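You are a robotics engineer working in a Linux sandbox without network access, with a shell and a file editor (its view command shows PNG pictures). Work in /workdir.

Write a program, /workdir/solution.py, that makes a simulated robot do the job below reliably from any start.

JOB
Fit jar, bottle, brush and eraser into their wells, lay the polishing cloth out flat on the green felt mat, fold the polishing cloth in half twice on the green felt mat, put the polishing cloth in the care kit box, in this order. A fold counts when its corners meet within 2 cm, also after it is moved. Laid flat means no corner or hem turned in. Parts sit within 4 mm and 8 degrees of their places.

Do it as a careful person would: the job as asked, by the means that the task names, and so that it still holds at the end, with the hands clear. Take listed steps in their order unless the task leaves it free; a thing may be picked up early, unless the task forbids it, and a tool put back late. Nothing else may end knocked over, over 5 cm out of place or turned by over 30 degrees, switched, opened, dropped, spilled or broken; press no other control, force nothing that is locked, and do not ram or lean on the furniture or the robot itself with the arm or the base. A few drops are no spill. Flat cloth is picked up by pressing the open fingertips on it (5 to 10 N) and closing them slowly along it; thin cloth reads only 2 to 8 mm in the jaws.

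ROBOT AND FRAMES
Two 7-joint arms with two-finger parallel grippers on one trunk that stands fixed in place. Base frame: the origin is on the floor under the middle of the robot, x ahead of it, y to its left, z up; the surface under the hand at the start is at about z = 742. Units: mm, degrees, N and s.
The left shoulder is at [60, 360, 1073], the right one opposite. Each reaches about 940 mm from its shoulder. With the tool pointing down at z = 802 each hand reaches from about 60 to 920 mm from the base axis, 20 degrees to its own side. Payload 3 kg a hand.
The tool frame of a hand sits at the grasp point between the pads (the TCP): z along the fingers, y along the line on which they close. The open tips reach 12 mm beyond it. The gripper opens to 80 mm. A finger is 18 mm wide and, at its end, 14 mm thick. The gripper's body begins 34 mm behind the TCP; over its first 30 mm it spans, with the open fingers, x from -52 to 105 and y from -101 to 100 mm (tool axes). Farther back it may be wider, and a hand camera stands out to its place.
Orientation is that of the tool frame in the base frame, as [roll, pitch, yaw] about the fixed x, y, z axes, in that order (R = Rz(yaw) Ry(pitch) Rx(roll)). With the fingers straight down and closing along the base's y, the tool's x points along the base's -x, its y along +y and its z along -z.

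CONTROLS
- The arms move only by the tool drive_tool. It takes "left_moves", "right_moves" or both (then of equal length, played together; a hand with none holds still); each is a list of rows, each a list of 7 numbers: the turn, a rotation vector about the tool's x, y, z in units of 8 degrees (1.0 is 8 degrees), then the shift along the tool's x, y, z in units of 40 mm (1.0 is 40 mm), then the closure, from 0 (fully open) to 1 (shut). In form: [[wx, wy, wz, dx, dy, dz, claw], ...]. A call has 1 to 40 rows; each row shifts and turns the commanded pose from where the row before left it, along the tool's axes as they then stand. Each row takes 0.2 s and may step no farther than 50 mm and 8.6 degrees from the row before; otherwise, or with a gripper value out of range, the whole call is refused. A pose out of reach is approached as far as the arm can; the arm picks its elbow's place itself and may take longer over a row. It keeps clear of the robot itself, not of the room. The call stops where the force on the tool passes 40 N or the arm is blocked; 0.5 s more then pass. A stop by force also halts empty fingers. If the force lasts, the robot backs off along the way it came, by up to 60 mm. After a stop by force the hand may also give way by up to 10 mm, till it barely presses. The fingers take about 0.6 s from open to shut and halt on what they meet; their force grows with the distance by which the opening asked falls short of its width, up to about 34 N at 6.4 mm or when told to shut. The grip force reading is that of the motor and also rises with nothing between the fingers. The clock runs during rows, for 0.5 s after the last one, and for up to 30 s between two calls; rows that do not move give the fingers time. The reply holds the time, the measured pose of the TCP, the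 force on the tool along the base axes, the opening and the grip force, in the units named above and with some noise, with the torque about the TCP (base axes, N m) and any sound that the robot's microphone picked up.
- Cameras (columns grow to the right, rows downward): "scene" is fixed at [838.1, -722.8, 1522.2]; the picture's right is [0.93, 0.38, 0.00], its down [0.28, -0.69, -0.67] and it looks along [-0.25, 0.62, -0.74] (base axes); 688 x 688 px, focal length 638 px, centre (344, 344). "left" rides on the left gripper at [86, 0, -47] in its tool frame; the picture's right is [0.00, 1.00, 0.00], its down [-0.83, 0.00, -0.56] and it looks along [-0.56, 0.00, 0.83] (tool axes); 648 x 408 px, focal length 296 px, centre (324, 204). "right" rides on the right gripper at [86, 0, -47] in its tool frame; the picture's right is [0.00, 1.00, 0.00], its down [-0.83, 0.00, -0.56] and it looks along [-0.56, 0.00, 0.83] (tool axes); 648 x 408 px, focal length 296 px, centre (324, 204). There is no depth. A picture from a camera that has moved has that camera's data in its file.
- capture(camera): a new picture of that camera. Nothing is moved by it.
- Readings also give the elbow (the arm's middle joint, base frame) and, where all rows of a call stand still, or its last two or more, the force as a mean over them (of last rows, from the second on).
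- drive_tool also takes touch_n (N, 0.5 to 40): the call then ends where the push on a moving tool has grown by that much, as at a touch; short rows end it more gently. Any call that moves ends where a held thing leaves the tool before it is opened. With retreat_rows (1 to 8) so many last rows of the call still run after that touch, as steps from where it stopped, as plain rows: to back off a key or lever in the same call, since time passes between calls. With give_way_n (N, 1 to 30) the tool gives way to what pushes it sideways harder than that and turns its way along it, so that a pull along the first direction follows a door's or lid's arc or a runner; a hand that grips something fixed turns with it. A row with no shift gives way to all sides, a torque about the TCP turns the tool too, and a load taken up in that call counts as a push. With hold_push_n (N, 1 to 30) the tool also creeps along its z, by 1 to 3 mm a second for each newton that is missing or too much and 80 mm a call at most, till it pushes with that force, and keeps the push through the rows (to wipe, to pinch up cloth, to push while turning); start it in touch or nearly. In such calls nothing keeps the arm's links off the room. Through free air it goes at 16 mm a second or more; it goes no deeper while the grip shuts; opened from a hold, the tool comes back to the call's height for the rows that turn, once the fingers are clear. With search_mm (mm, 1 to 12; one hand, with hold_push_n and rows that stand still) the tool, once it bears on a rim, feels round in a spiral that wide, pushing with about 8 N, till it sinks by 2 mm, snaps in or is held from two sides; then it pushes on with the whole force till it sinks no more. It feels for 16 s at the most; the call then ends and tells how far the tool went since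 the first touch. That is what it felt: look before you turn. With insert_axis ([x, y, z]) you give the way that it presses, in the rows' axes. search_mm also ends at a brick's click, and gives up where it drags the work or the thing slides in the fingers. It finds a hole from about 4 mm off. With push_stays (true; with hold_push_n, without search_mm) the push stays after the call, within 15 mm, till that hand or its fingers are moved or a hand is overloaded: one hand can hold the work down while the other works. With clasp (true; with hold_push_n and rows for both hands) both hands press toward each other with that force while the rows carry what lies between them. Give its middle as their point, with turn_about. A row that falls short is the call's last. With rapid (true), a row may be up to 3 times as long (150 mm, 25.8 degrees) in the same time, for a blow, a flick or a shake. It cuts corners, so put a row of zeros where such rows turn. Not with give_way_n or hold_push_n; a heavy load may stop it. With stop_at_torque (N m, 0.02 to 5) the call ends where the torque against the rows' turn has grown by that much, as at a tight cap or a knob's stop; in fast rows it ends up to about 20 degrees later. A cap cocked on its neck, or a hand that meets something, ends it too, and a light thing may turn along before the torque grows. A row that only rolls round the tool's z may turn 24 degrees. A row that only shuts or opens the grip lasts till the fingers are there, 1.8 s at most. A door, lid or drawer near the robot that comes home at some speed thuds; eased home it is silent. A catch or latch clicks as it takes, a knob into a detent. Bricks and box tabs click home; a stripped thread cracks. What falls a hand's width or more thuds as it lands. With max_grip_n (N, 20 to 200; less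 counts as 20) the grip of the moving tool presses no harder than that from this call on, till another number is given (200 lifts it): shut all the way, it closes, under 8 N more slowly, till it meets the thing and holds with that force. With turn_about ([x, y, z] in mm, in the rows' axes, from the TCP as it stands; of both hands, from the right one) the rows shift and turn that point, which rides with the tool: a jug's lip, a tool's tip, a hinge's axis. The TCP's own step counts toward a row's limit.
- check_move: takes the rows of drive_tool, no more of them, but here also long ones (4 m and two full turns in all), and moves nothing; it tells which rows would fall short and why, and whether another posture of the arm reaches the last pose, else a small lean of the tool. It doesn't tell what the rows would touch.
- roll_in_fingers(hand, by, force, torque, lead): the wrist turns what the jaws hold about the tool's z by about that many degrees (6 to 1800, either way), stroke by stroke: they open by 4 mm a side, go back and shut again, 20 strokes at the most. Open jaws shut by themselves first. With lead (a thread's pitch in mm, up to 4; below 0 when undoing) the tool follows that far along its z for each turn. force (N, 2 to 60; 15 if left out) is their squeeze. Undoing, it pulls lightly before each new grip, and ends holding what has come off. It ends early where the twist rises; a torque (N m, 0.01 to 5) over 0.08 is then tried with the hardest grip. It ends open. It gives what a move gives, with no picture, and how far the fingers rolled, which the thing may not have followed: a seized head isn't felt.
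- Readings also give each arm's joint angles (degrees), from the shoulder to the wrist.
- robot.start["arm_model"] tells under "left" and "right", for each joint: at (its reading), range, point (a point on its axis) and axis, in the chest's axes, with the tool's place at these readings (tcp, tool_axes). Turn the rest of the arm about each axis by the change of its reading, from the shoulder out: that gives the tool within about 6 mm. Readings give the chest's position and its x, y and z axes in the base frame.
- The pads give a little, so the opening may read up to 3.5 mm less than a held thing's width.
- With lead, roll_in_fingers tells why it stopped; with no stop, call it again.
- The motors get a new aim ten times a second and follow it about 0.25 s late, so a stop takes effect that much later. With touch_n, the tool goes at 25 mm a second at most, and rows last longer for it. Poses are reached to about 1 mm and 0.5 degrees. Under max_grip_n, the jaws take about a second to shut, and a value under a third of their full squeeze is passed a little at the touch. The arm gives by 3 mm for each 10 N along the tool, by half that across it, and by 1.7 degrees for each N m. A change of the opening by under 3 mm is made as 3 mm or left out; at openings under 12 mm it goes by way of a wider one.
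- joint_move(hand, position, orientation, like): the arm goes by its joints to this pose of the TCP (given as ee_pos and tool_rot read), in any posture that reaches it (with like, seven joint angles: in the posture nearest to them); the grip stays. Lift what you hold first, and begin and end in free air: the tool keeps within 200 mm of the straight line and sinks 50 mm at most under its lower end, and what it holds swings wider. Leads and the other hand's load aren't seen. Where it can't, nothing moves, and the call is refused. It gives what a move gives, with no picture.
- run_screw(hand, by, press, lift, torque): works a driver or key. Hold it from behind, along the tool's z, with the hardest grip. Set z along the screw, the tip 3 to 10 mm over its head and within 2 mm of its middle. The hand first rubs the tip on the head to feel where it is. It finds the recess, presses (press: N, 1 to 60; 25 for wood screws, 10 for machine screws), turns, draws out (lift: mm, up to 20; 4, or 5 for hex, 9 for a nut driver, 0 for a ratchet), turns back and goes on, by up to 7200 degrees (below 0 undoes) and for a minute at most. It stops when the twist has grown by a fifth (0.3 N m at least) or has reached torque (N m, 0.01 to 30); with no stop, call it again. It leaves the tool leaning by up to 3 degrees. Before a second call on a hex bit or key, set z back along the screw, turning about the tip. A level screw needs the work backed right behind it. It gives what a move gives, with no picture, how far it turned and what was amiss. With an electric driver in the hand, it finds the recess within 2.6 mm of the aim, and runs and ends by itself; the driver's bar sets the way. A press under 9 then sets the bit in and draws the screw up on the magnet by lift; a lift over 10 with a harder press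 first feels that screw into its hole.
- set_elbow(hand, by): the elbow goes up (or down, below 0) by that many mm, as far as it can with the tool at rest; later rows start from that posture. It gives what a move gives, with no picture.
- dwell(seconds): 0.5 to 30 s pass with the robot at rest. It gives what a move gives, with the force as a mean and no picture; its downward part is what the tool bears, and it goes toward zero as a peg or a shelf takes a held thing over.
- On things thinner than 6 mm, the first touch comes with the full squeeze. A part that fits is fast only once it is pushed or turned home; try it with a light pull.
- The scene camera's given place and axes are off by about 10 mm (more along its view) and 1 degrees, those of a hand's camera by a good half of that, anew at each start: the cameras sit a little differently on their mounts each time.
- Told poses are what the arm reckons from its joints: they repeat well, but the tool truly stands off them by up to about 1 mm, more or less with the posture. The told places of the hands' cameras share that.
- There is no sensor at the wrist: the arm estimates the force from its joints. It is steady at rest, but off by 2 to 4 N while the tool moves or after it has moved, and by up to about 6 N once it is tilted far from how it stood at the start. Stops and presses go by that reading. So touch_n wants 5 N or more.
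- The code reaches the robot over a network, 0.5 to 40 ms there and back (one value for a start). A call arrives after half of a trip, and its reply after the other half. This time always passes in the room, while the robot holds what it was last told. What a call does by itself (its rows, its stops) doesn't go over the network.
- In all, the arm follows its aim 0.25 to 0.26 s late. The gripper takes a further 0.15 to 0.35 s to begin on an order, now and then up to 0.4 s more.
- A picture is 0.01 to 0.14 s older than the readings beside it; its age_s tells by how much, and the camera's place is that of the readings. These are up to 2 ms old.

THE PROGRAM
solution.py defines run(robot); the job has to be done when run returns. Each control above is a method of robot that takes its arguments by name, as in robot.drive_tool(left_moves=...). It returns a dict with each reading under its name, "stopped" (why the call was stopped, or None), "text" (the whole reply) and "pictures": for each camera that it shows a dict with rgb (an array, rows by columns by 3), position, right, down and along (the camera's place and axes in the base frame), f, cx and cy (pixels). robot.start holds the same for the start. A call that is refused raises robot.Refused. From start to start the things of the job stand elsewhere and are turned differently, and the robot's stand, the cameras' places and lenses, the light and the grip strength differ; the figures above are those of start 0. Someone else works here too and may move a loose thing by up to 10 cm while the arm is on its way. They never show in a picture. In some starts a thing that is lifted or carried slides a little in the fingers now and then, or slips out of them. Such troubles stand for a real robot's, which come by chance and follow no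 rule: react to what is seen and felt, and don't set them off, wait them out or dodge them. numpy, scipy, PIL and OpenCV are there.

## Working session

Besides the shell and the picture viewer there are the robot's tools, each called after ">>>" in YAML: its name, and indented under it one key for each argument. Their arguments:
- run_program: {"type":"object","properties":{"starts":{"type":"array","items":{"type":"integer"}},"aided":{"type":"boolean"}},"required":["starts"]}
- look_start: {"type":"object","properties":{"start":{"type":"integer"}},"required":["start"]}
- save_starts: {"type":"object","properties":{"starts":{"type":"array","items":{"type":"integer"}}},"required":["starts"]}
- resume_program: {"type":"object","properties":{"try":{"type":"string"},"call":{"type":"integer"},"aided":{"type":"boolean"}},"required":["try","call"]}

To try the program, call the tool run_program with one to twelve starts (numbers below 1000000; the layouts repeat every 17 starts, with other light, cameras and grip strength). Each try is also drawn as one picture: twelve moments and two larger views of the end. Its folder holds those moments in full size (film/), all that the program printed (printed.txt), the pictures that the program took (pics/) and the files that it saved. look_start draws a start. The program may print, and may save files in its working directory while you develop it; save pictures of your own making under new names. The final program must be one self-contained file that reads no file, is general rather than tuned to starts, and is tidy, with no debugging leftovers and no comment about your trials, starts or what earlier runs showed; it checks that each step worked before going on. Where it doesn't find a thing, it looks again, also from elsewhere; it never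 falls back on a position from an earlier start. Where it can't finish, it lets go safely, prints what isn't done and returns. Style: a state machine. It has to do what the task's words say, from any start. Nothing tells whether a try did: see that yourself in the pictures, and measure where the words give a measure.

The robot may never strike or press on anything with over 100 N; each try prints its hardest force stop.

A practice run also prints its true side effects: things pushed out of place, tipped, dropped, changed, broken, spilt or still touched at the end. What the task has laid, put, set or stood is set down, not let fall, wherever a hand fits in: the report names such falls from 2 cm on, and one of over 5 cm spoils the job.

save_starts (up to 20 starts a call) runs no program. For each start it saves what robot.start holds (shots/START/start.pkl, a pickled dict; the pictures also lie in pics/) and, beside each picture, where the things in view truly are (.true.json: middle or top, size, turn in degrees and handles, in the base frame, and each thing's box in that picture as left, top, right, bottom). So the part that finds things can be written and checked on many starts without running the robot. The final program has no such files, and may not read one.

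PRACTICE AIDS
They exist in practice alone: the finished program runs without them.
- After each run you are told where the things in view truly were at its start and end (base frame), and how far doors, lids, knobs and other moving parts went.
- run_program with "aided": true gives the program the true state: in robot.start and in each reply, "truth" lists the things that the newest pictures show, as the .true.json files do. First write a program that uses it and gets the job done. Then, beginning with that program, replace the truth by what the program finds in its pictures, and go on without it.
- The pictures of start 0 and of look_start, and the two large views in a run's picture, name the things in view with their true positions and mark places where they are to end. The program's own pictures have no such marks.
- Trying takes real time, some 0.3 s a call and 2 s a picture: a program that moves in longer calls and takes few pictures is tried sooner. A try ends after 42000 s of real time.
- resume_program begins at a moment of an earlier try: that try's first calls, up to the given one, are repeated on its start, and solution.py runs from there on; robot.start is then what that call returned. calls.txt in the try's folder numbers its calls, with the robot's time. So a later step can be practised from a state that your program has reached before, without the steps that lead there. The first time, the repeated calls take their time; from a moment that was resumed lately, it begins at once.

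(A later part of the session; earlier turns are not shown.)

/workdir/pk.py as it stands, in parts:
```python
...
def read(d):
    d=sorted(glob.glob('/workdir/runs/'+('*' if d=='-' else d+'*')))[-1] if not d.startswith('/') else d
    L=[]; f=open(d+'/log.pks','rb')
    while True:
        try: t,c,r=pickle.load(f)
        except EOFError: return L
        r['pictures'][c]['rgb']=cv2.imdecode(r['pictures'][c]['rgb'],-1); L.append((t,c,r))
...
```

View /workdir/v/a.jpg

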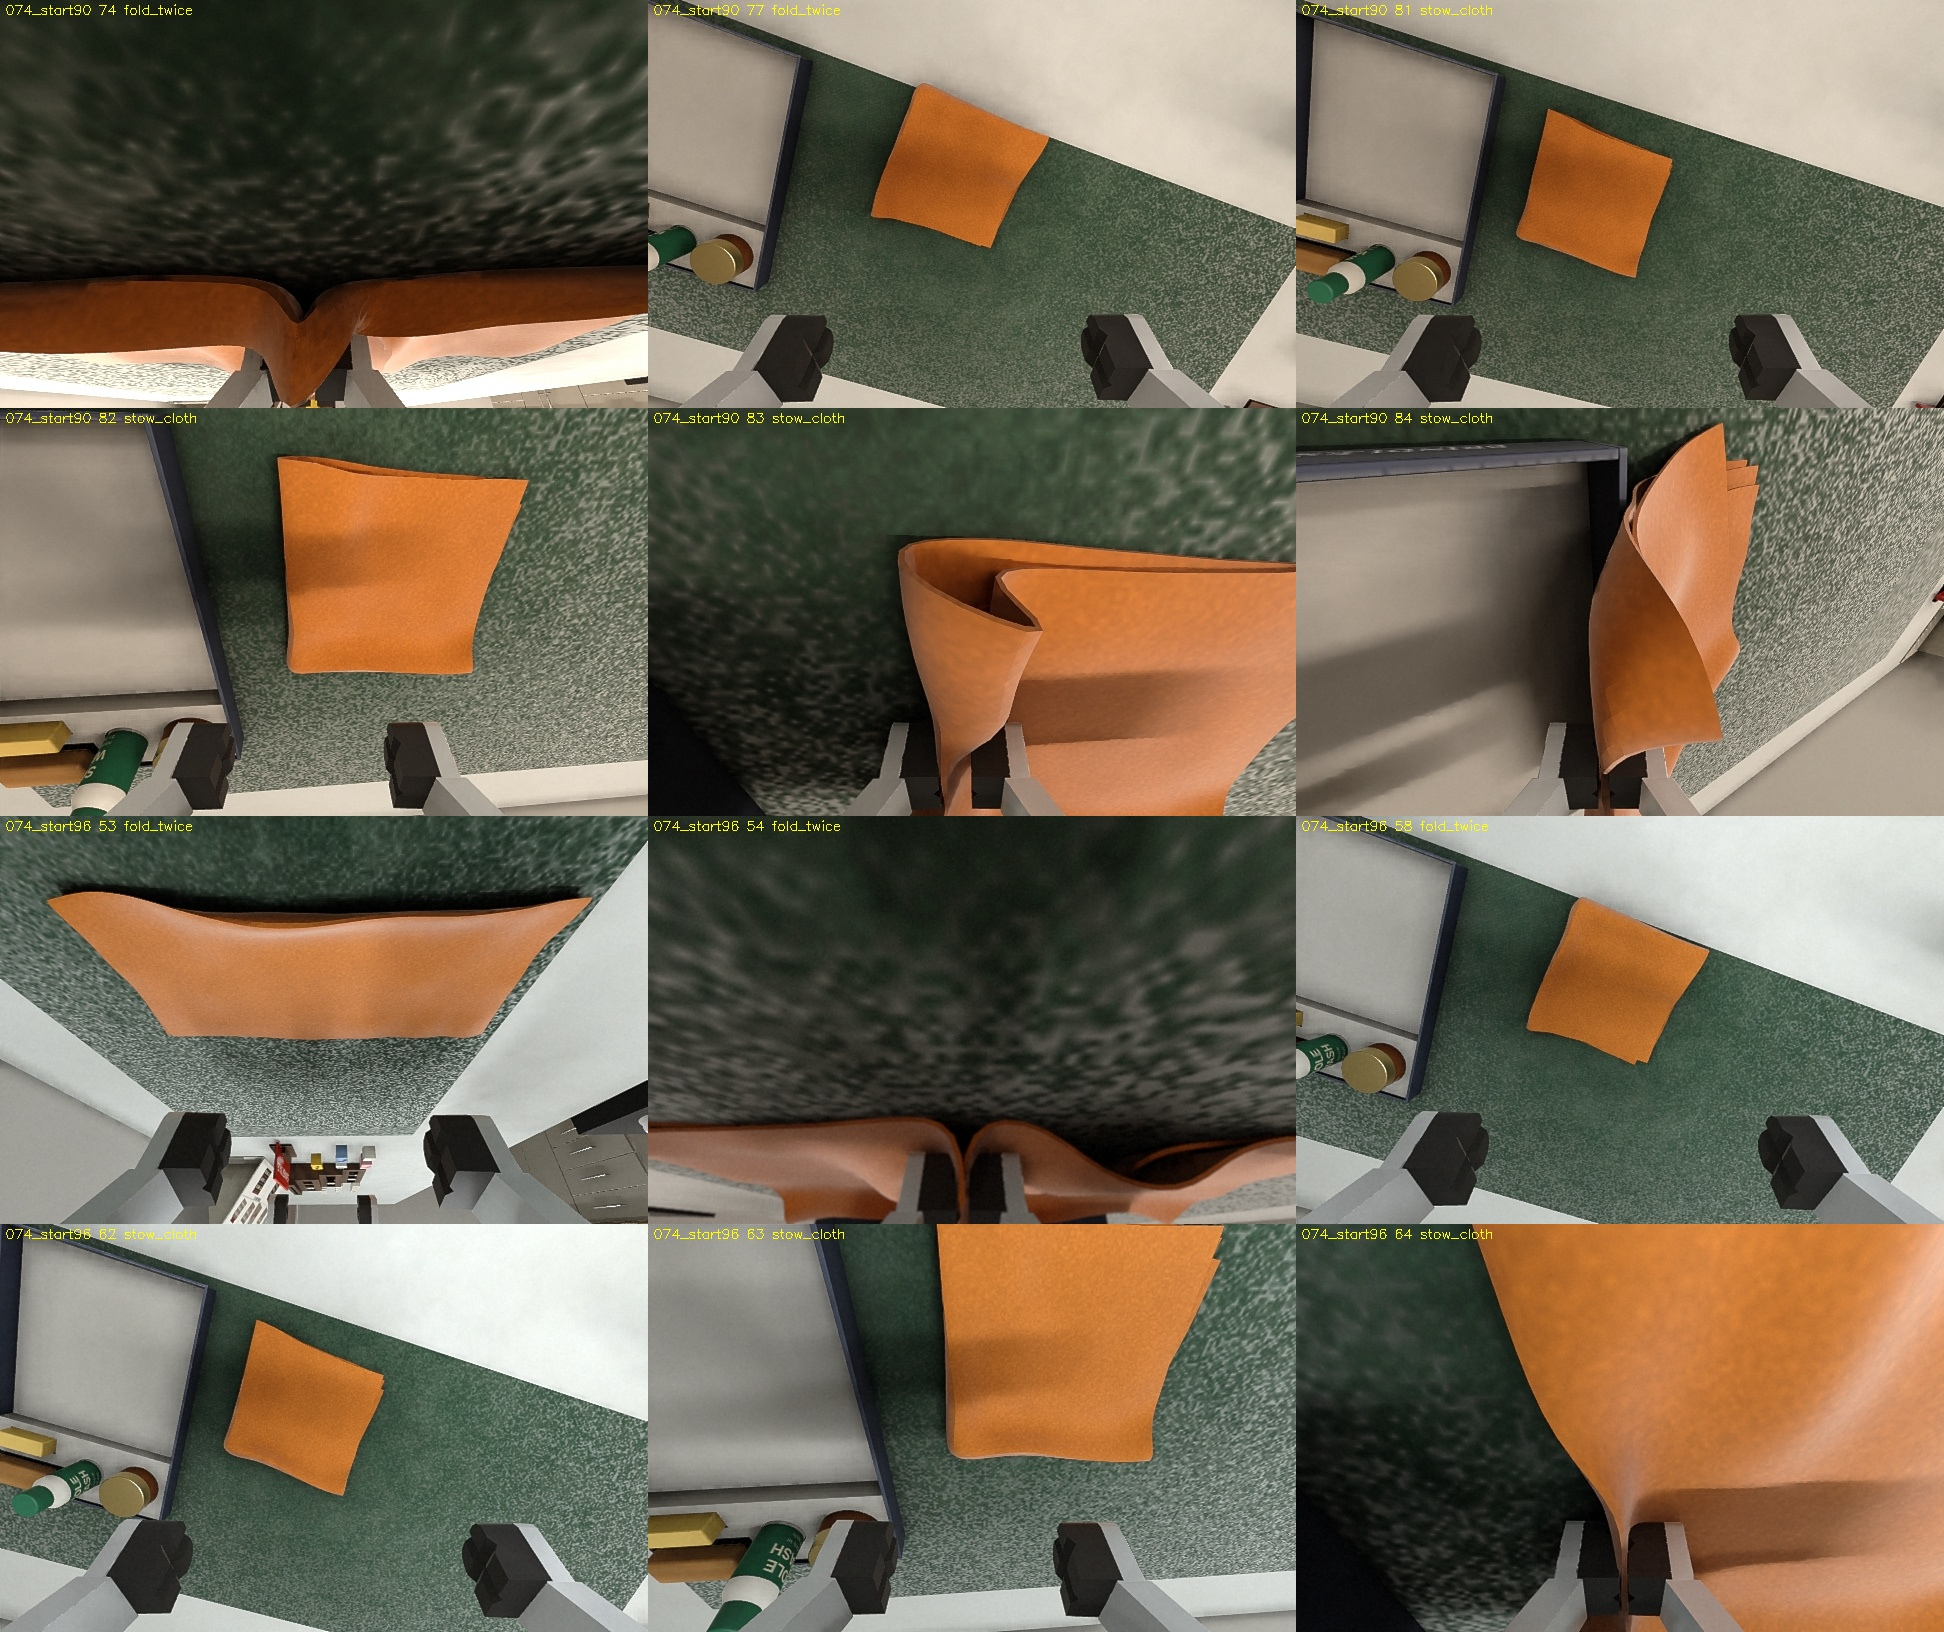

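```bash
cd /workdir && cat > ms.py <<'E'
import sys,glob,re,numpy as np
for run in sys.argv[1:]:
  for d in sorted(glob.glob('/workdir/runs/'+run+'*'),key=lambda d:int(d.split('start')[-1])):
    v=[l for l in open(d+'/printed.txt').read().split('\n') if 'VARIANT' in l]; st=''; cur=None; out=[]; press=None; n=0
    for l in open(d+'/trace.txt'):
        if l.startswith('=='): st=l.split()[1]; press=None; done=False
        m=re.match(r'\s+truth polishing cloth (\[\[.*\]\])(.*)',l)
        if m: cur=np.array(eval(m[1]))
        if st!='fold_twice': continue
        hs=re.findall(r'\| ([lr]) (\[.*?\]) (\[.*?\]) F(\[.*?\]) o([\d.]+) g(\d+)',l)
        if len(hs)==2:
            P,R,F=[eval(x) for x in hs[0][1:4]]
            if press is None and F[2]>6: press=(P,R,F,float(hs[0][4]),cur.copy())
            if press and not done and "'max_grip_n': 20}" in l and float(hs[0][4])<12:
                done=True; P,R,F,g,C=press; n+=1
                if n>2: continue
                B=(C[0]+C[1])/2; T=(C[2]+C[3])/2
                out.append('[F%2d gap%d p%d inB %4.1f inT %4.1f dx %4.1f -> %s %s]'%(F[2],g,R[1],B[1]-P[1],T[1]-P[1],P[0]-B[0],hs[0][4],hs[1][4]))
    print(d.split('/')[-1],*out)
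E
python3 ms.py 056 057 068 069 070 073 074
```

```text
056_start8
056_start9
056_start18
056_start19
056_start21
056_start22
056_start23
056_start24
056_start27
056_start28
056_start29
056_start32
057_start2
057_start5
057_start7
057_start11
057_start12
057_start16
068_start37
068_start38
068_start39 [F27 gap56 p19 inB  6.6 inT 11.6 dx -1.9 -> 3.2 3.2]
068_start40 [F29 gap56 p19 inB  9.0 inT 12.5 dx -0.4 -> 3.3 3.3]
068_start41 [F26 gap56 p20 inB  8.9 inT 12.9 dx  0.6 -> 3.2 3.2]
068_start42 [F22 gap56 p20 inB 11.0 inT 14.5 dx -1.0 -> 3.4 3.4]
068_start43 [F19 gap56 p20 inB  8.1 inT 13.1 dx  0.1 -> 3.1 3.7]
068_start44 [F30 gap55 p19 inB  8.1 inT 12.6 dx  1.2 -> 3.0 3.5]
068_start45 [F30 gap55 p19 inB  8.0 inT 13.0 dx -2.1 -> 2.8 3.2]
068_start46 [F21 gap56 p20 inB  9.8 inT 12.8 dx -1.3 -> 3.6 3.6]
068_start47 [F30 gap56 p19 inB  7.8 inT 12.3 dx -2.1 -> 3.1 3.1]
068_start48
069_start49 [F29 gap56 p20 inB 17.6 inT 23.1 dx -3.2 -> 5.6 2.2]
069_start50 [F26 gap56 p20 inB 14.6 inT 20.1 dx -5.7 -> 2.4 3.4] [F28 gap56 p19 inB 13.6 inT 19.1 dx -0.6 -> 2.4 3.6]
069_start51 [F30 gap56 p19 inB 19.4 inT 24.4 dx -5.4 -> 2.4 5.3] [F27 gap57 p20 inB 18.3 inT 23.3 dx -0.8 -> 2.6 2.1]
069_start52 [F28 gap56 p20 inB 17.2 inT 21.7 dx -1.3 -> 4.7 2.1]
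069_start53 [F28 gap56 p19 inB 18.7 inT 22.2 dx -0.1 -> 6.7 2.2]
069_start54 [F29 gap56 p19 inB 15.8 inT 20.8 dx -1.9 -> 2.4 2.7] [F29 gap56 p19 inB 15.1 inT 20.6 dx -0.6 -> 3.5 3.2]
069_start55
069_start56 [F27 gap55 p19 inB 13.9 inT 21.4 dx  0.0 -> 4.9 3.2]
069_start57 [F26 gap55 p20 inB 19.6 inT 24.1 dx  0.5 -> 3.4 2.1]
069_start58 [F28 gap56 p19 inB 15.2 inT 21.7 dx -4.3 -> 2.3 2.2] [F28 gap56 p20 inB 16.9 inT 20.4 dx -0.9 -> 4.5 4.1]
069_start59 [F25 gap57 p20 inB 16.4 inT 22.4 dx  0.7 -> 3.7 2.2]
069_start60 [F23 gap56 p20 inB 17.0 inT 21.5 dx -4.7 -> 2.7 12.9] [F26 gap56 p20 inB 17.4 inT 19.9 dx -3.0 -> 2.3 6.1]
070_start61 [F26 gap57 p20 inB 10.5 inT 15.0 dx  0.0 -> 3.6 3.1]
070_start62 [F26 gap55 p20 inB 11.3 inT 15.3 dx -2.7 -> 3.2 3.5]
070_start63 [F28 gap56 p20 inB 10.8 inT 15.3 dx -1.5 -> 3.5 2.7]
070_start64 [F27 gap55 p20 inB  7.2 inT 11.2 dx  0.4 -> 3.2 2.9]
070_start65
070_start66 [F29 gap75 p19 inB 14.1 inT 15.6 dx  1.2 -> 11.4 4.2] [F28 gap75 p20 inB 10.6 inT 11.1 dx -6.0 -> 3.9 5.4]
070_start67 [F26 gap75 p20 inB 16.8 inT 17.3 dx  0.3 -> 4.6 3.4]
070_start68 [F26 gap75 p19 inB  8.1 inT 12.1 dx -7.3 -> 4.4 4.0]
070_start69 [F28 gap75 p20 inB  8.7 inT 15.7 dx -11.4 -> 4.2 3.5]
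070_start70 [F23 gap75 p20 inB 12.0 inT 12.0 dx -2.9 -> 3.8 13.4] [F28 gap75 p19 inB  7.1 inT 18.1 dx  6.5 -> 3.8 3.2]
070_start71 [F24 gap75 p19 inB 13.6 inT 12.6 dx  2.6 -> 9.8 4.5]
070_start72 [F31 gap56 p20 inB 10.1 inT 12.6 dx -2.7 -> 3.2 3.2]
073_start73 [F26 gap56 p19 inB 12.0 inT 15.5 dx  0.0 -> 3.4 2.9]
073_start74 [F28 gap56 p20 inB 10.3 inT 14.3 dx -1.0 -> 3.2 2.2]
073_start75 [F26 gap56 p20 inB 12.9 inT 16.9 dx  0.6 -> 3.7 3.0]
073_start76 [F22 gap56 p19 inB 11.2 inT 14.7 dx  1.2 -> 3.6 2.2]
073_start77
073_start78 [F25 gap56 p20 inB 12.4 inT 15.9 dx -0.2 -> 3.4 3.5]
073_start79 [F31 gap56 p19 inB 10.9 inT 16.4 dx -4.9 -> 2.7 2.4]
073_start80 [F24 gap56 p19 inB 12.5 inT 15.0 dx -2.4 -> 3.4 2.9]
073_start81 [F28 gap56 p19 inB 12.6 inT 16.1 dx -1.4 -> 4.0 2.5]
073_start82 [F26 gap55 p19 inB 12.1 inT 17.6 dx -2.1 -> 2.4 2.1]
073_start83 [F26 gap55 p19 inB 13.4 inT 16.9 dx -1.0 -> 3.6 2.7]
073_start84 [F25 gap56 p20 inB 12.7 inT 15.7 dx -1.5 -> 3.4 3.1]
074_start85 [F28 gap56 p19 inB  6.1 inT 13.1 dx -1.7 -> 3.2 2.3]
074_start86 [F27 gap56 p19 inB 10.4 inT 14.4 dx -2.5 -> 3.3 3.7]
074_start87 [F20 gap56 p20 inB 12.2 inT 17.7 dx -1.8 -> 2.6 2.2] [F21 gap55 p20 inB  8.9 inT 15.4 dx  3.8 -> 2.6 2.2]
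074_start88 [F29 gap56 p19 inB 11.9 inT 15.9 dx -3.5 -> 3.5 2.2]
074_start89 [F22 gap56 p20 inB  9.7 inT 15.2 dx -0.7 -> 3.1 3.1]
074_start90 [F28 gap56 p20 inB  9.4 inT 14.9 dx  0.0 -> 3.4 3.6]
074_start91 [F20 gap56 p20 inB  6.4 inT 15.4 dx  4.6 -> 2.7 2.3] [F22 gap56 p19 inB  3.8 inT 12.8 dx  6.8 -> 2.7 3.2]
074_start92 [F23 gap56 p20 inB 12.3 inT 15.8 dx -1.1 -> 3.2 4.0]
074_start93 [F23 gap56 p19 inB 10.5 inT 14.5 dx -0.8 -> 2.6 2.9] [F24 gap57 p20 inB 12.3 inT 15.3 dx  1.2 -> 4.1 4.1]
074_start94 [F24 gap56 p20 inB 12.6 inT 16.6 dx -2.2 -> 3.5 2.2]
074_start95 [F27 gap56 p19 inB  9.9 inT 15.9 dx -1.0 -> 2.5 2.2] [F27 gap56 p20 inB  6.9 inT 14.9 dx  1.7 -> 2.5 2.2]
074_start96 [F27 gap56 p19 inB 10.6 inT 15.1 dx -0.6 -> 3.4 3.6]
```

```bash
cd /workdir && cat > f1.py <<'E'
import sys,glob,re,numpy as np
rows=[]
for run in sys.argv[1:]:
  for d in sorted(glob.glob('/workdir/runs/'+run+'*'),key=lambda d:int(d.split('start')[-1])):
    st=''; cur=None; press=None; seen=False
    for l in open(d+'/trace.txt'):
        if l.startswith('=='): st=l.split()[1]; press=None
        m=re.match(r'\s+truth polishing cloth (\[\[.*\]\])(.*)',l)
        if m: cur=np.array(eval(m[1]),float); tz=m[2].split()[-1]
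        if st!='fold_once': continue
        hs=re.findall(r'\| ([lr]) (\[.*?\]) (\[.*?\]) F(\[.*?\]) o([\d.]+) g(\d+)',l)
        if len(hs)==2 and press is None and eval(hs[0][3])[2]>4: press=([eval(h[1]) for h in hs],cur.copy())
        if press and '> cloth share' in l:
            (L,R),C=press; C=C[:,:2]; E=cur[:,:2]
            n=(C[2]+C[3]-C[0]-C[1]); n/=np.linalg.norm(n); t=np.array([-n[1],n[0]])
            ml,mr=(C[0]+C[3])/2,(C[1]+C[2])/2
            sh=((C[3]-C[0])@(C[0]-C[1]))/303
            row=[(L[:2]-ml)@n,(R[:2]-mr)@n,sh,(E[3]-E[0])@n,(E[2]-E[1])@n,(E[3]-E[0])@t,(E[2]-E[1])@t]
            print(d.split('/')[-1],'off L %4.1f R %4.1f shear %4.1f | T-B across %4.1f %4.1f along %4.1f %4.1f'%tuple(row),tz,'sides',[round(np.linalg.norm(C[i]-C[i-1])) for i in range(4)]); rows.append(row); press=None
print(np.corrcoef(np.array(rows).T).round(2))
E
python3 f1.py 069 070 073 079 080
```

```text
069_start49 off L -2.6 R  2.8 shear 21.6 | T-B across  7.2  3.1 along  6.8  3.9 762.0 sides [293, 300, 305, 307]
069_start50 off L  0.2 R  2.9 shear 21.6 | T-B across  5.4  4.2 along  8.8  4.8 762.0 sides [290, 302, 305, 306]
069_start51 off L -1.2 R  1.7 shear 23.1 | T-B across  7.0  1.0 along  7.0  4.0 762.0 sides [290, 300, 303, 306]
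069_start52 off L -1.3 R  3.2 shear 21.7 | T-B across  6.4  1.2 along  7.7  4.9 762.0 sides [292, 300, 303, 306]
069_start53 off L -0.9 R  4.1 shear 19.6 | T-B across  5.2  2.2 along  6.8  4.9 762.0 sides [293, 300, 303, 306]
069_start54 off L  0.1 R  1.8 shear 19.6 | T-B across  7.1  2.0 along  4.9  1.0 762.0 sides [294, 299, 305, 307]
069_start56 off L -2.6 R  2.6 shear 22.4 | T-B across 13.0  2.0 along  3.9  2.0 761.0 sides [293, 301, 302, 307]
069_start57 off L -0.7 R  1.3 shear 20.7 | T-B across  5.3  3.2 along  6.8  4.9 762.0 sides [292, 301, 305, 306]
069_start58 off L -2.8 R  3.2 shear 23.2 | T-B across  8.0  4.0 along  9.0  7.0 762.0 sides [291, 301, 302, 305]
069_start59 off L  1.2 R  1.9 shear 19.4 | T-B across  6.1  5.0 along  5.9  2.9 762.0 sides [292, 300, 305, 306]
069_start60 off L -0.7 R  1.9 shear 22.2 | T-B across  3.9  3.9 along  7.0  6.0 762.0 sides [292, 301, 303, 307]
070_start61 off L  2.1 R  3.3 shear 20.3 | T-B across  8.0  2.0 along  4.0  2.0 762.0 sides [292, 301, 303, 306]
070_start62 off L -0.2 R  1.9 shear 22.6 | T-B across  5.4  2.2 along  7.8  4.9 762.0 sides [291, 300, 303, 305]
070_start63 off L  1.1 R  3.4 shear 20.6 | T-B across  7.2  1.1 along  4.7  3.0 762.0 sides [291, 300, 303, 305]
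070_start64 off L -0.2 R  3.2 shear 22.3 | T-B across  5.1  3.0 along  5.9  1.9 762.0 sides [290, 301, 308, 307]
070_start66 off L  0.5 R  3.4 shear 21.6 | T-B across  7.2  1.1 along  5.7  4.0 762.0 sides [293, 300, 305, 306]
070_start67 off L -2.4 R  0.7 shear 22.7 | T-B across  3.4  1.2 along  7.8  3.9 761.0 sides [293, 301, 305, 307]
070_start68 off L  0.9 R  3.7 shear 22.7 | T-B across  8.2  1.1 along  4.6  1.9 762.0 sides [292, 301, 304, 307]
070_start69 off L -1.4 R  1.0 shear 21.3 | T-B across  6.0  1.0 along  5.1  4.0 762.0 sides [293, 301, 304, 307]
070_start70 off L  1.6 R  4.6 shear 22.5 | T-B across  6.2  0.1 along  5.8  2.0 762.0 sides [291, 299, 305, 305]
070_start71 off L  0.7 R  1.0 shear 23.4 | T-B across  8.2  1.1 along  5.8  4.0 762.0 sides [291, 300, 304, 306]
070_start72 off L -1.6 R  1.1 shear 21.5 | T-B across  2.2  1.1 along  6.9  3.0 762.0 sides [293, 298, 307, 306]
073_start73 off L  1.2 R  6.4 shear 20.5 | T-B across  5.0  2.0 along  7.0  3.0 762.0 sides [294, 300, 304, 306]
073_start74 off L  0.3 R  3.2 shear 21.7 | T-B across  4.2  2.1 along  4.8  2.9 762.0 sides [290, 302, 308, 304]
073_start75 off L  0.1 R  2.5 shear 22.2 | T-B across  7.0  2.0 along  4.0  4.0 762.0 sides [292, 301, 305, 306]
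073_start76 off L  0.1 R  3.7 shear 16.7 | T-B across  5.0  2.0 along  4.0 -0.0 762.0 sides [297, 299, 304, 308]
073_start78 off L -2.1 R  2.7 shear 20.5 | T-B across  5.1  1.1 along  4.9  3.0 761.0 sides [293, 300, 304, 306]
073_start79 off L -1.3 R  4.2 shear 22.6 | T-B across  4.4  2.2 along  8.8  4.9 762.0 sides [291, 300, 304, 305]
073_start80 off L  0.3 R  1.8 shear 21.4 | T-B across  4.0  1.0 along  7.0  3.0 762.0 sides [293, 299, 302, 307]
073_start81 off L -0.9 R  2.1 shear 24.0 | T-B across  5.0  1.0 along  7.0  2.0 762.0 sides [290, 300, 306, 306]
073_start82 off L -2.3 R  1.5 shear 24.4 | T-B across  6.3  3.1 along  7.8  3.9 762.0 sides [290, 300, 306, 306]
073_start83 off L  0.0 R  1.6 shear 21.5 | T-B across  4.1  2.1 along  7.9  5.0 762.0 sides [294, 300, 306, 306]
073_start84 off L -0.9 R  0.9 shear 22.7 | T-B across  5.3  1.2 along  4.7  3.9 762.0 sides [293, 301, 304, 307]
079_start97 off L  0.5 R  1.2 shear 18.7 | T-B across  7.1  0.1 along  2.8  2.0 762.0 sides [294, 301, 305, 306]
079_start98 off L -2.4 R  2.1 shear 21.5 | T-B across  6.2  2.1 along  5.8  2.9 762.0 sides [292, 299, 304, 307]
079_start99 off L -1.1 R  0.7 shear 23.8 | T-B across  2.6  2.3 along  7.8  3.8 762.0 sides [291, 301, 307, 305]
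079_start100 off L -1.7 R  2.7 shear 22.4 | T-B across  1.2  3.1 along 10.0  5.9 762.0 sides [293, 300, 305, 306]
079_start101 off L -0.6 R  1.9 shear 22.6 | T-B across  3.3  4.3 along  6.8  5.8 762.0 sides [290, 301, 304, 306]
079_start102 off L -0.1 R  0.4 shear 15.7 | T-B across  6.0  3.0 along  6.0  2.0 762.0 sides [297, 301, 305, 308]
079_start103 off L  0.0 R  2.7 shear 20.7 | T-B across  6.3  2.2 along  5.7  3.9 763.0 sides [293, 300, 303, 305]
079_start104 off L  0.8 R  1.7 shear 20.3 | T-B across 11.0  1.0 along  0.1  0.0 762.0 sides [293, 301, 304, 306]
079_start105 off L  0.2 R  2.9 shear 21.7 | T-B across  7.3  1.2 along  5.7  4.9 762.0 sides [292, 300, 303, 306]
079_start106 off L  0.0 R  0.7 shear 17.5 | T-B across  6.0  2.0 along  4.0  3.0 762.0 sides [295, 300, 303, 306]
079_start108 off L -0.6 R  2.0 shear 22.1 | T-B across  3.0  3.0 along  6.0  7.0 762.0 sides [291, 301, 305, 305]
080_start109 off L  0.9 R  3.9 shear 23.2 | T-B across  5.0  2.0 along  7.0  3.0 762.0 sides [291, 300, 303, 306]
080_start110 off L  0.5 R  2.0 shear 15.7 | T-B across  4.0  2.0 along  5.0  2.0 762.0 sides [298, 299, 306, 307]
080_start111 off L -0.3 R  2.8 shear 22.1 | T-B across  7.0  2.0 along  5.0  5.0 762.0 sides [291, 301, 302, 306]
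080_start112 off L -1.7 R  1.2 shear 22.7 | T-B across  5.4  2.2 along  6.7  3.9 762.0 sides [293, 300, 304, 306]
080_start114 off L  0.8 R  1.7 shear 18.5 | T-B across 12.0  0.0 along -1.0  0.0 762.0 sides [294, 300, 302, 307]
080_start115 off L  1.2 R  4.3 shear 23.2 | T-B across  8.0  3.0 along  4.9  4.0 762.0 sides [291, 300, 304, 307]
080_start116 off L  1.2 R  3.1 shear 23.3 | T-B across  3.2  2.1 along  8.9  5.0 762.0 sides [291, 300, 304, 306]
080_start117 off L -0.5 R  1.9 shear 22.6 | T-B across  6.2  1.1 along  5.8  3.0 762.0 sides [293, 300, 305, 306]
080_start118 off L -2.0 R  1.8 shear  8.0 | T-B across 19.9 -1.1 along -6.4 -6.0 761.0 sides [294, 301, 289, 308]
080_start119 off L -4.0 R  1.8 shear 22.3 | T-B across  4.0  0.0 along  6.0  4.0 762.0 sides [293, 300, 302, 306]
[[ 1.    0.33 -0.1   0.03  0.   -0.16 -0.16]
 [ 0.33  1.    0.12  0.02  0.08  0.13  0.05]
 [-0.1   0.12  1.   -0.51  0.27  0.7   0.71]
 [ 0.03  0.02 -0.51  1.   -0.4  -0.81 -0.67]
 [ 0.    0.08  0.27 -0.4   1.    0.55  0.55]
 [-0.16  0.13  0.7  -0.81  0.55  1.    0.82]
 [-0.16  0.05  0.71 -0.67  0.55  0.82  1.  ]]
```

```bash
cd /workdir && for s in 109 110 111 112 114 118; do echo $s; grep "truth polishing\|^== \(smooth\|centre\|fold_once\|turn_strip\)" runs/080_start$s/trace.txt | cut -c1-130 | awk '/turn_strip/{exit} {print}'; done | sed 's/truth polishing cloth//'; grep "pic .* \(study_cloth\|fold_once\)" runs/080_start111/trace.txt | awk '{printf "%s:%s:%s ", $3,$4,$5}'
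```

```text
109
      [[632, 314, 744], [555, 205, 743], [839, 164, 743], [907, 257, 749]] 0.39 774.0
== smooth_cloth  (after call 105)
      [[566, 44, 744], [500, -152, 743], [785, -179, 743], [851, -14, 743]] 0.73 765.0
== smooth_cloth  (after call 118)
      [[555, 304, 744], [524, 6, 743], [826, -8, 743], [846, 298, 743]] 1.0 752.0
== centre_cloth  (after call 131)
      [[526, 154, 744], [507, -145, 743], [810, -147, 743], [817, 159, 743]] 0.98 752.0
== fold_once  (after call 147)
      [[543, 155, 744], [525, -147, 743], [795, -147, 743], [799, 161, 743]] 0.88 767.0
      [[546, 156, 744], [525, -146, 743], [794, -148, 743], [799, 159, 743]] 0.88 762.0
      [[714, 147, 757], [732, -144, 751], [733, -143, 752], [732, 153, 753]] 0.11 905.0
      [[668, 153, 743], [664, -149, 744], [666, -146, 745], [673, 160, 743]] 0.51 762.0
110
      [[663, 399, 744], [617, 274, 743], [902, 307, 743], [945, 412, 750]] 0.39 774.0
== smooth_cloth  (after call 101)
      [[626, 145, 744], [561, -45, 743], [842, -88, 743], [912, 79, 743]] 0.74 766.0
== smooth_cloth  (after call 114)
      [[604, 419, 744], [559, 127, 743], [858, 85, 743], [904, 389, 743]] 1.0 755.0
== centre_cloth  (after call 127)
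      [[571, 183, 744], [559, -116, 743], [865, -120, 743], [869, 187, 743]] 1.0 749.0
== fold_once  (after call 138)
      [[589, 183, 744], [578, -118, 743], [849, -120, 743], [851, 189, 743]] 0.89 767.0
      [[593, 186, 744], [579, -118, 743], [849, -120, 743], [847, 189, 743]] 0.88 762.0
      [[761, 177, 755], [790, -113, 752], [792, -113, 751], [779, 182, 752]] 0.11 903.0
      [[717, 186, 743], [717, -117, 744], [719, -115, 745], [721, 191, 746]] 0.53 762.0
111
      [[631, 264, 744], [546, 163, 743], [826, 99, 743], [900, 189, 748]] 0.39 774.0
== smooth_cloth  (after call 104)
      [[566, 9, 744], [500, -183, 743], [782, -218, 743], [850, -55, 743]] 0.72 765.0
== smooth_cloth  (after call 117)
      [[556, 255, 744], [524, -43, 743], [825, -59, 743], [848, 246, 743]] 1.0 750.0
== centre_cloth  (after call 133)
      [[529, 155, 744], [508, -145, 743], [810, -149, 743], [820, 157, 743]] 0.97 746.0
== fold_once  (after call 149)
      [[545, 154, 744], [527, -146, 743], [795, -149, 743], [804, 158, 743]] 0.87 763.0
      [[548, 157, 744], [526, -145, 743], [795, -149, 743], [802, 157, 743]] 0.88 763.0
      [[710, 144, 757], [734, -144, 751], [735, -143, 750], [734, 152, 752]] 0.11 904.0
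      [[669, 155, 743], [663, -148, 744], [665, -143, 745], [676, 160, 744]] 0.51 762.0
112
      [[623, 332, 744], [550, 220, 743], [834, 187, 743], [899, 279, 749]] 0.39 774.0
== smooth_cloth  (after call 105)
      [[565, 92, 744], [503, -97, 743], [784, -135, 743], [852, 30, 743]] 0.73 766.0
== smooth_cloth  (after call 118)
      [[551, 365, 744], [527, 67, 743], [828, 57, 743], [845, 363, 743]] 0.99 754.0
== centre_cloth  (after call 134)
      [[516, 146, 744], [513, -154, 743], [817, -140, 743], [808, 166, 743]] 1.0 749.0
== fold_once  (after call 149)
      [[528, 146, 744], [532, -155, 743], [802, -141, 743], [792, 166, 743]] 0.9 769.0
      [[535, 151, 744], [530, -152, 743], [800, -141, 743], [788, 165, 743]] 0.89 762.0
      [[704, 149, 755], [734, -142, 751], [739, -140, 752], [721, 155, 752]] 0.11 903.0
      [[656, 154, 743], [668, -148, 745], [670, -144, 745], [661, 161, 744]] 0.52 762.0
114
      [[621, 310, 744], [534, 209, 743], [813, 140, 743], [890, 227, 749]] 0.39 774.0
== smooth_cloth  (after call 100)
      [[553, 43, 744], [493, -154, 743], [776, -187, 743], [841, -14, 743]] 0.74 766.0
== smooth_cloth  (after call 113)
      [[550, 302, 744], [524, 5, 743], [824, -11, 743], [846, 294, 743]] 1.0 753.0
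== centre_cloth  (after call 126)
      [[524, 155, 744], [509, -145, 743], [811, -148, 743], [818, 159, 743]] 0.99 753.0
== fold_once  (after call 142)
      [[541, 155, 744], [527, -147, 743], [798, -147, 743], [801, 160, 743]] 0.89 769.0
      [[544, 158, 744], [526, -145, 743], [795, -148, 743], [800, 158, 743]] 0.88 762.0
      [[705, 148, 758], [729, -145, 752], [740, -141, 753], [722, 151, 751]] 0.12 904.0
      [[662, 159, 743], [664, -147, 743], [664, -147, 745], [674, 158, 745]] 0.51 762.0
118
      [[636, 217, 744], [563, 106, 743], [849, 75, 743], [914, 169, 750]] 0.39 774.0
== smooth_cloth  (after call 110)
      [[575, 50, 744], [504, -135, 743], [787, -149, 743], [857, -21, 743]] 0.73 765.0
== smooth_cloth  (after call 123)
      [[559, 304, 744], [536, 38, 743], [826, 63, 743], [853, 292, 743]] 0.82 767.0
== smooth_cloth  (after call 139)
      [[558, 179, 744], [540, 5, 755], [813, -78, 743], [845, 149, 743]] 0.77 767.0
== smooth_cloth  (after call 150)
      [[531, 318, 744], [512, 50, 743], [794, 67, 743], [828, 295, 743]] 0.83 774.0
== smooth_cloth  (after call 164)
      [[547, 60, 744], [521, -200, 743], [762, -95, 743], [791, 63, 743]] 0.71 774.0
== smooth_cloth  (after call 177)
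      [[501, 282, 743], [527, -16, 743], [805, 3, 743], [797, 310, 743]] 0.96 761.0
== smooth_cloth  (after call 190)
      [[521, 90, 744], [532, -210, 743], [813, -203, 743], [814, 105, 743]] 0.98 761.0
== centre_cloth  (after call 203)
      [[520, 145, 744], [522, -156, 743], [811, -153, 743], [814, 155, 743]] 1.0 759.0
== fold_once  (after call 218)
      [[538, 148, 744], [536, -154, 743], [796, -154, 743], [798, 156, 743]] 0.89 766.0
      [[538, 149, 744], [535, -154, 743], [795, -154, 743], [794, 156, 743]] 0.87 774.0
      [[694, 145, 759], [708, -150, 758], [711, -155, 761], [719, 146, 751]] 0.12 914.0
      [[649, 158, 743], [668, -149, 744], [667, -155, 745], [669, 152, 744]] 0.54 761.0
28:left:study_cloth 30:right:study_cloth 32:left:study_cloth 33:left:study_cloth 35:right:study_cloth 36:right:study_cloth 37:left:fold_once 38:right:fold_once 44:right:fold_once 
```

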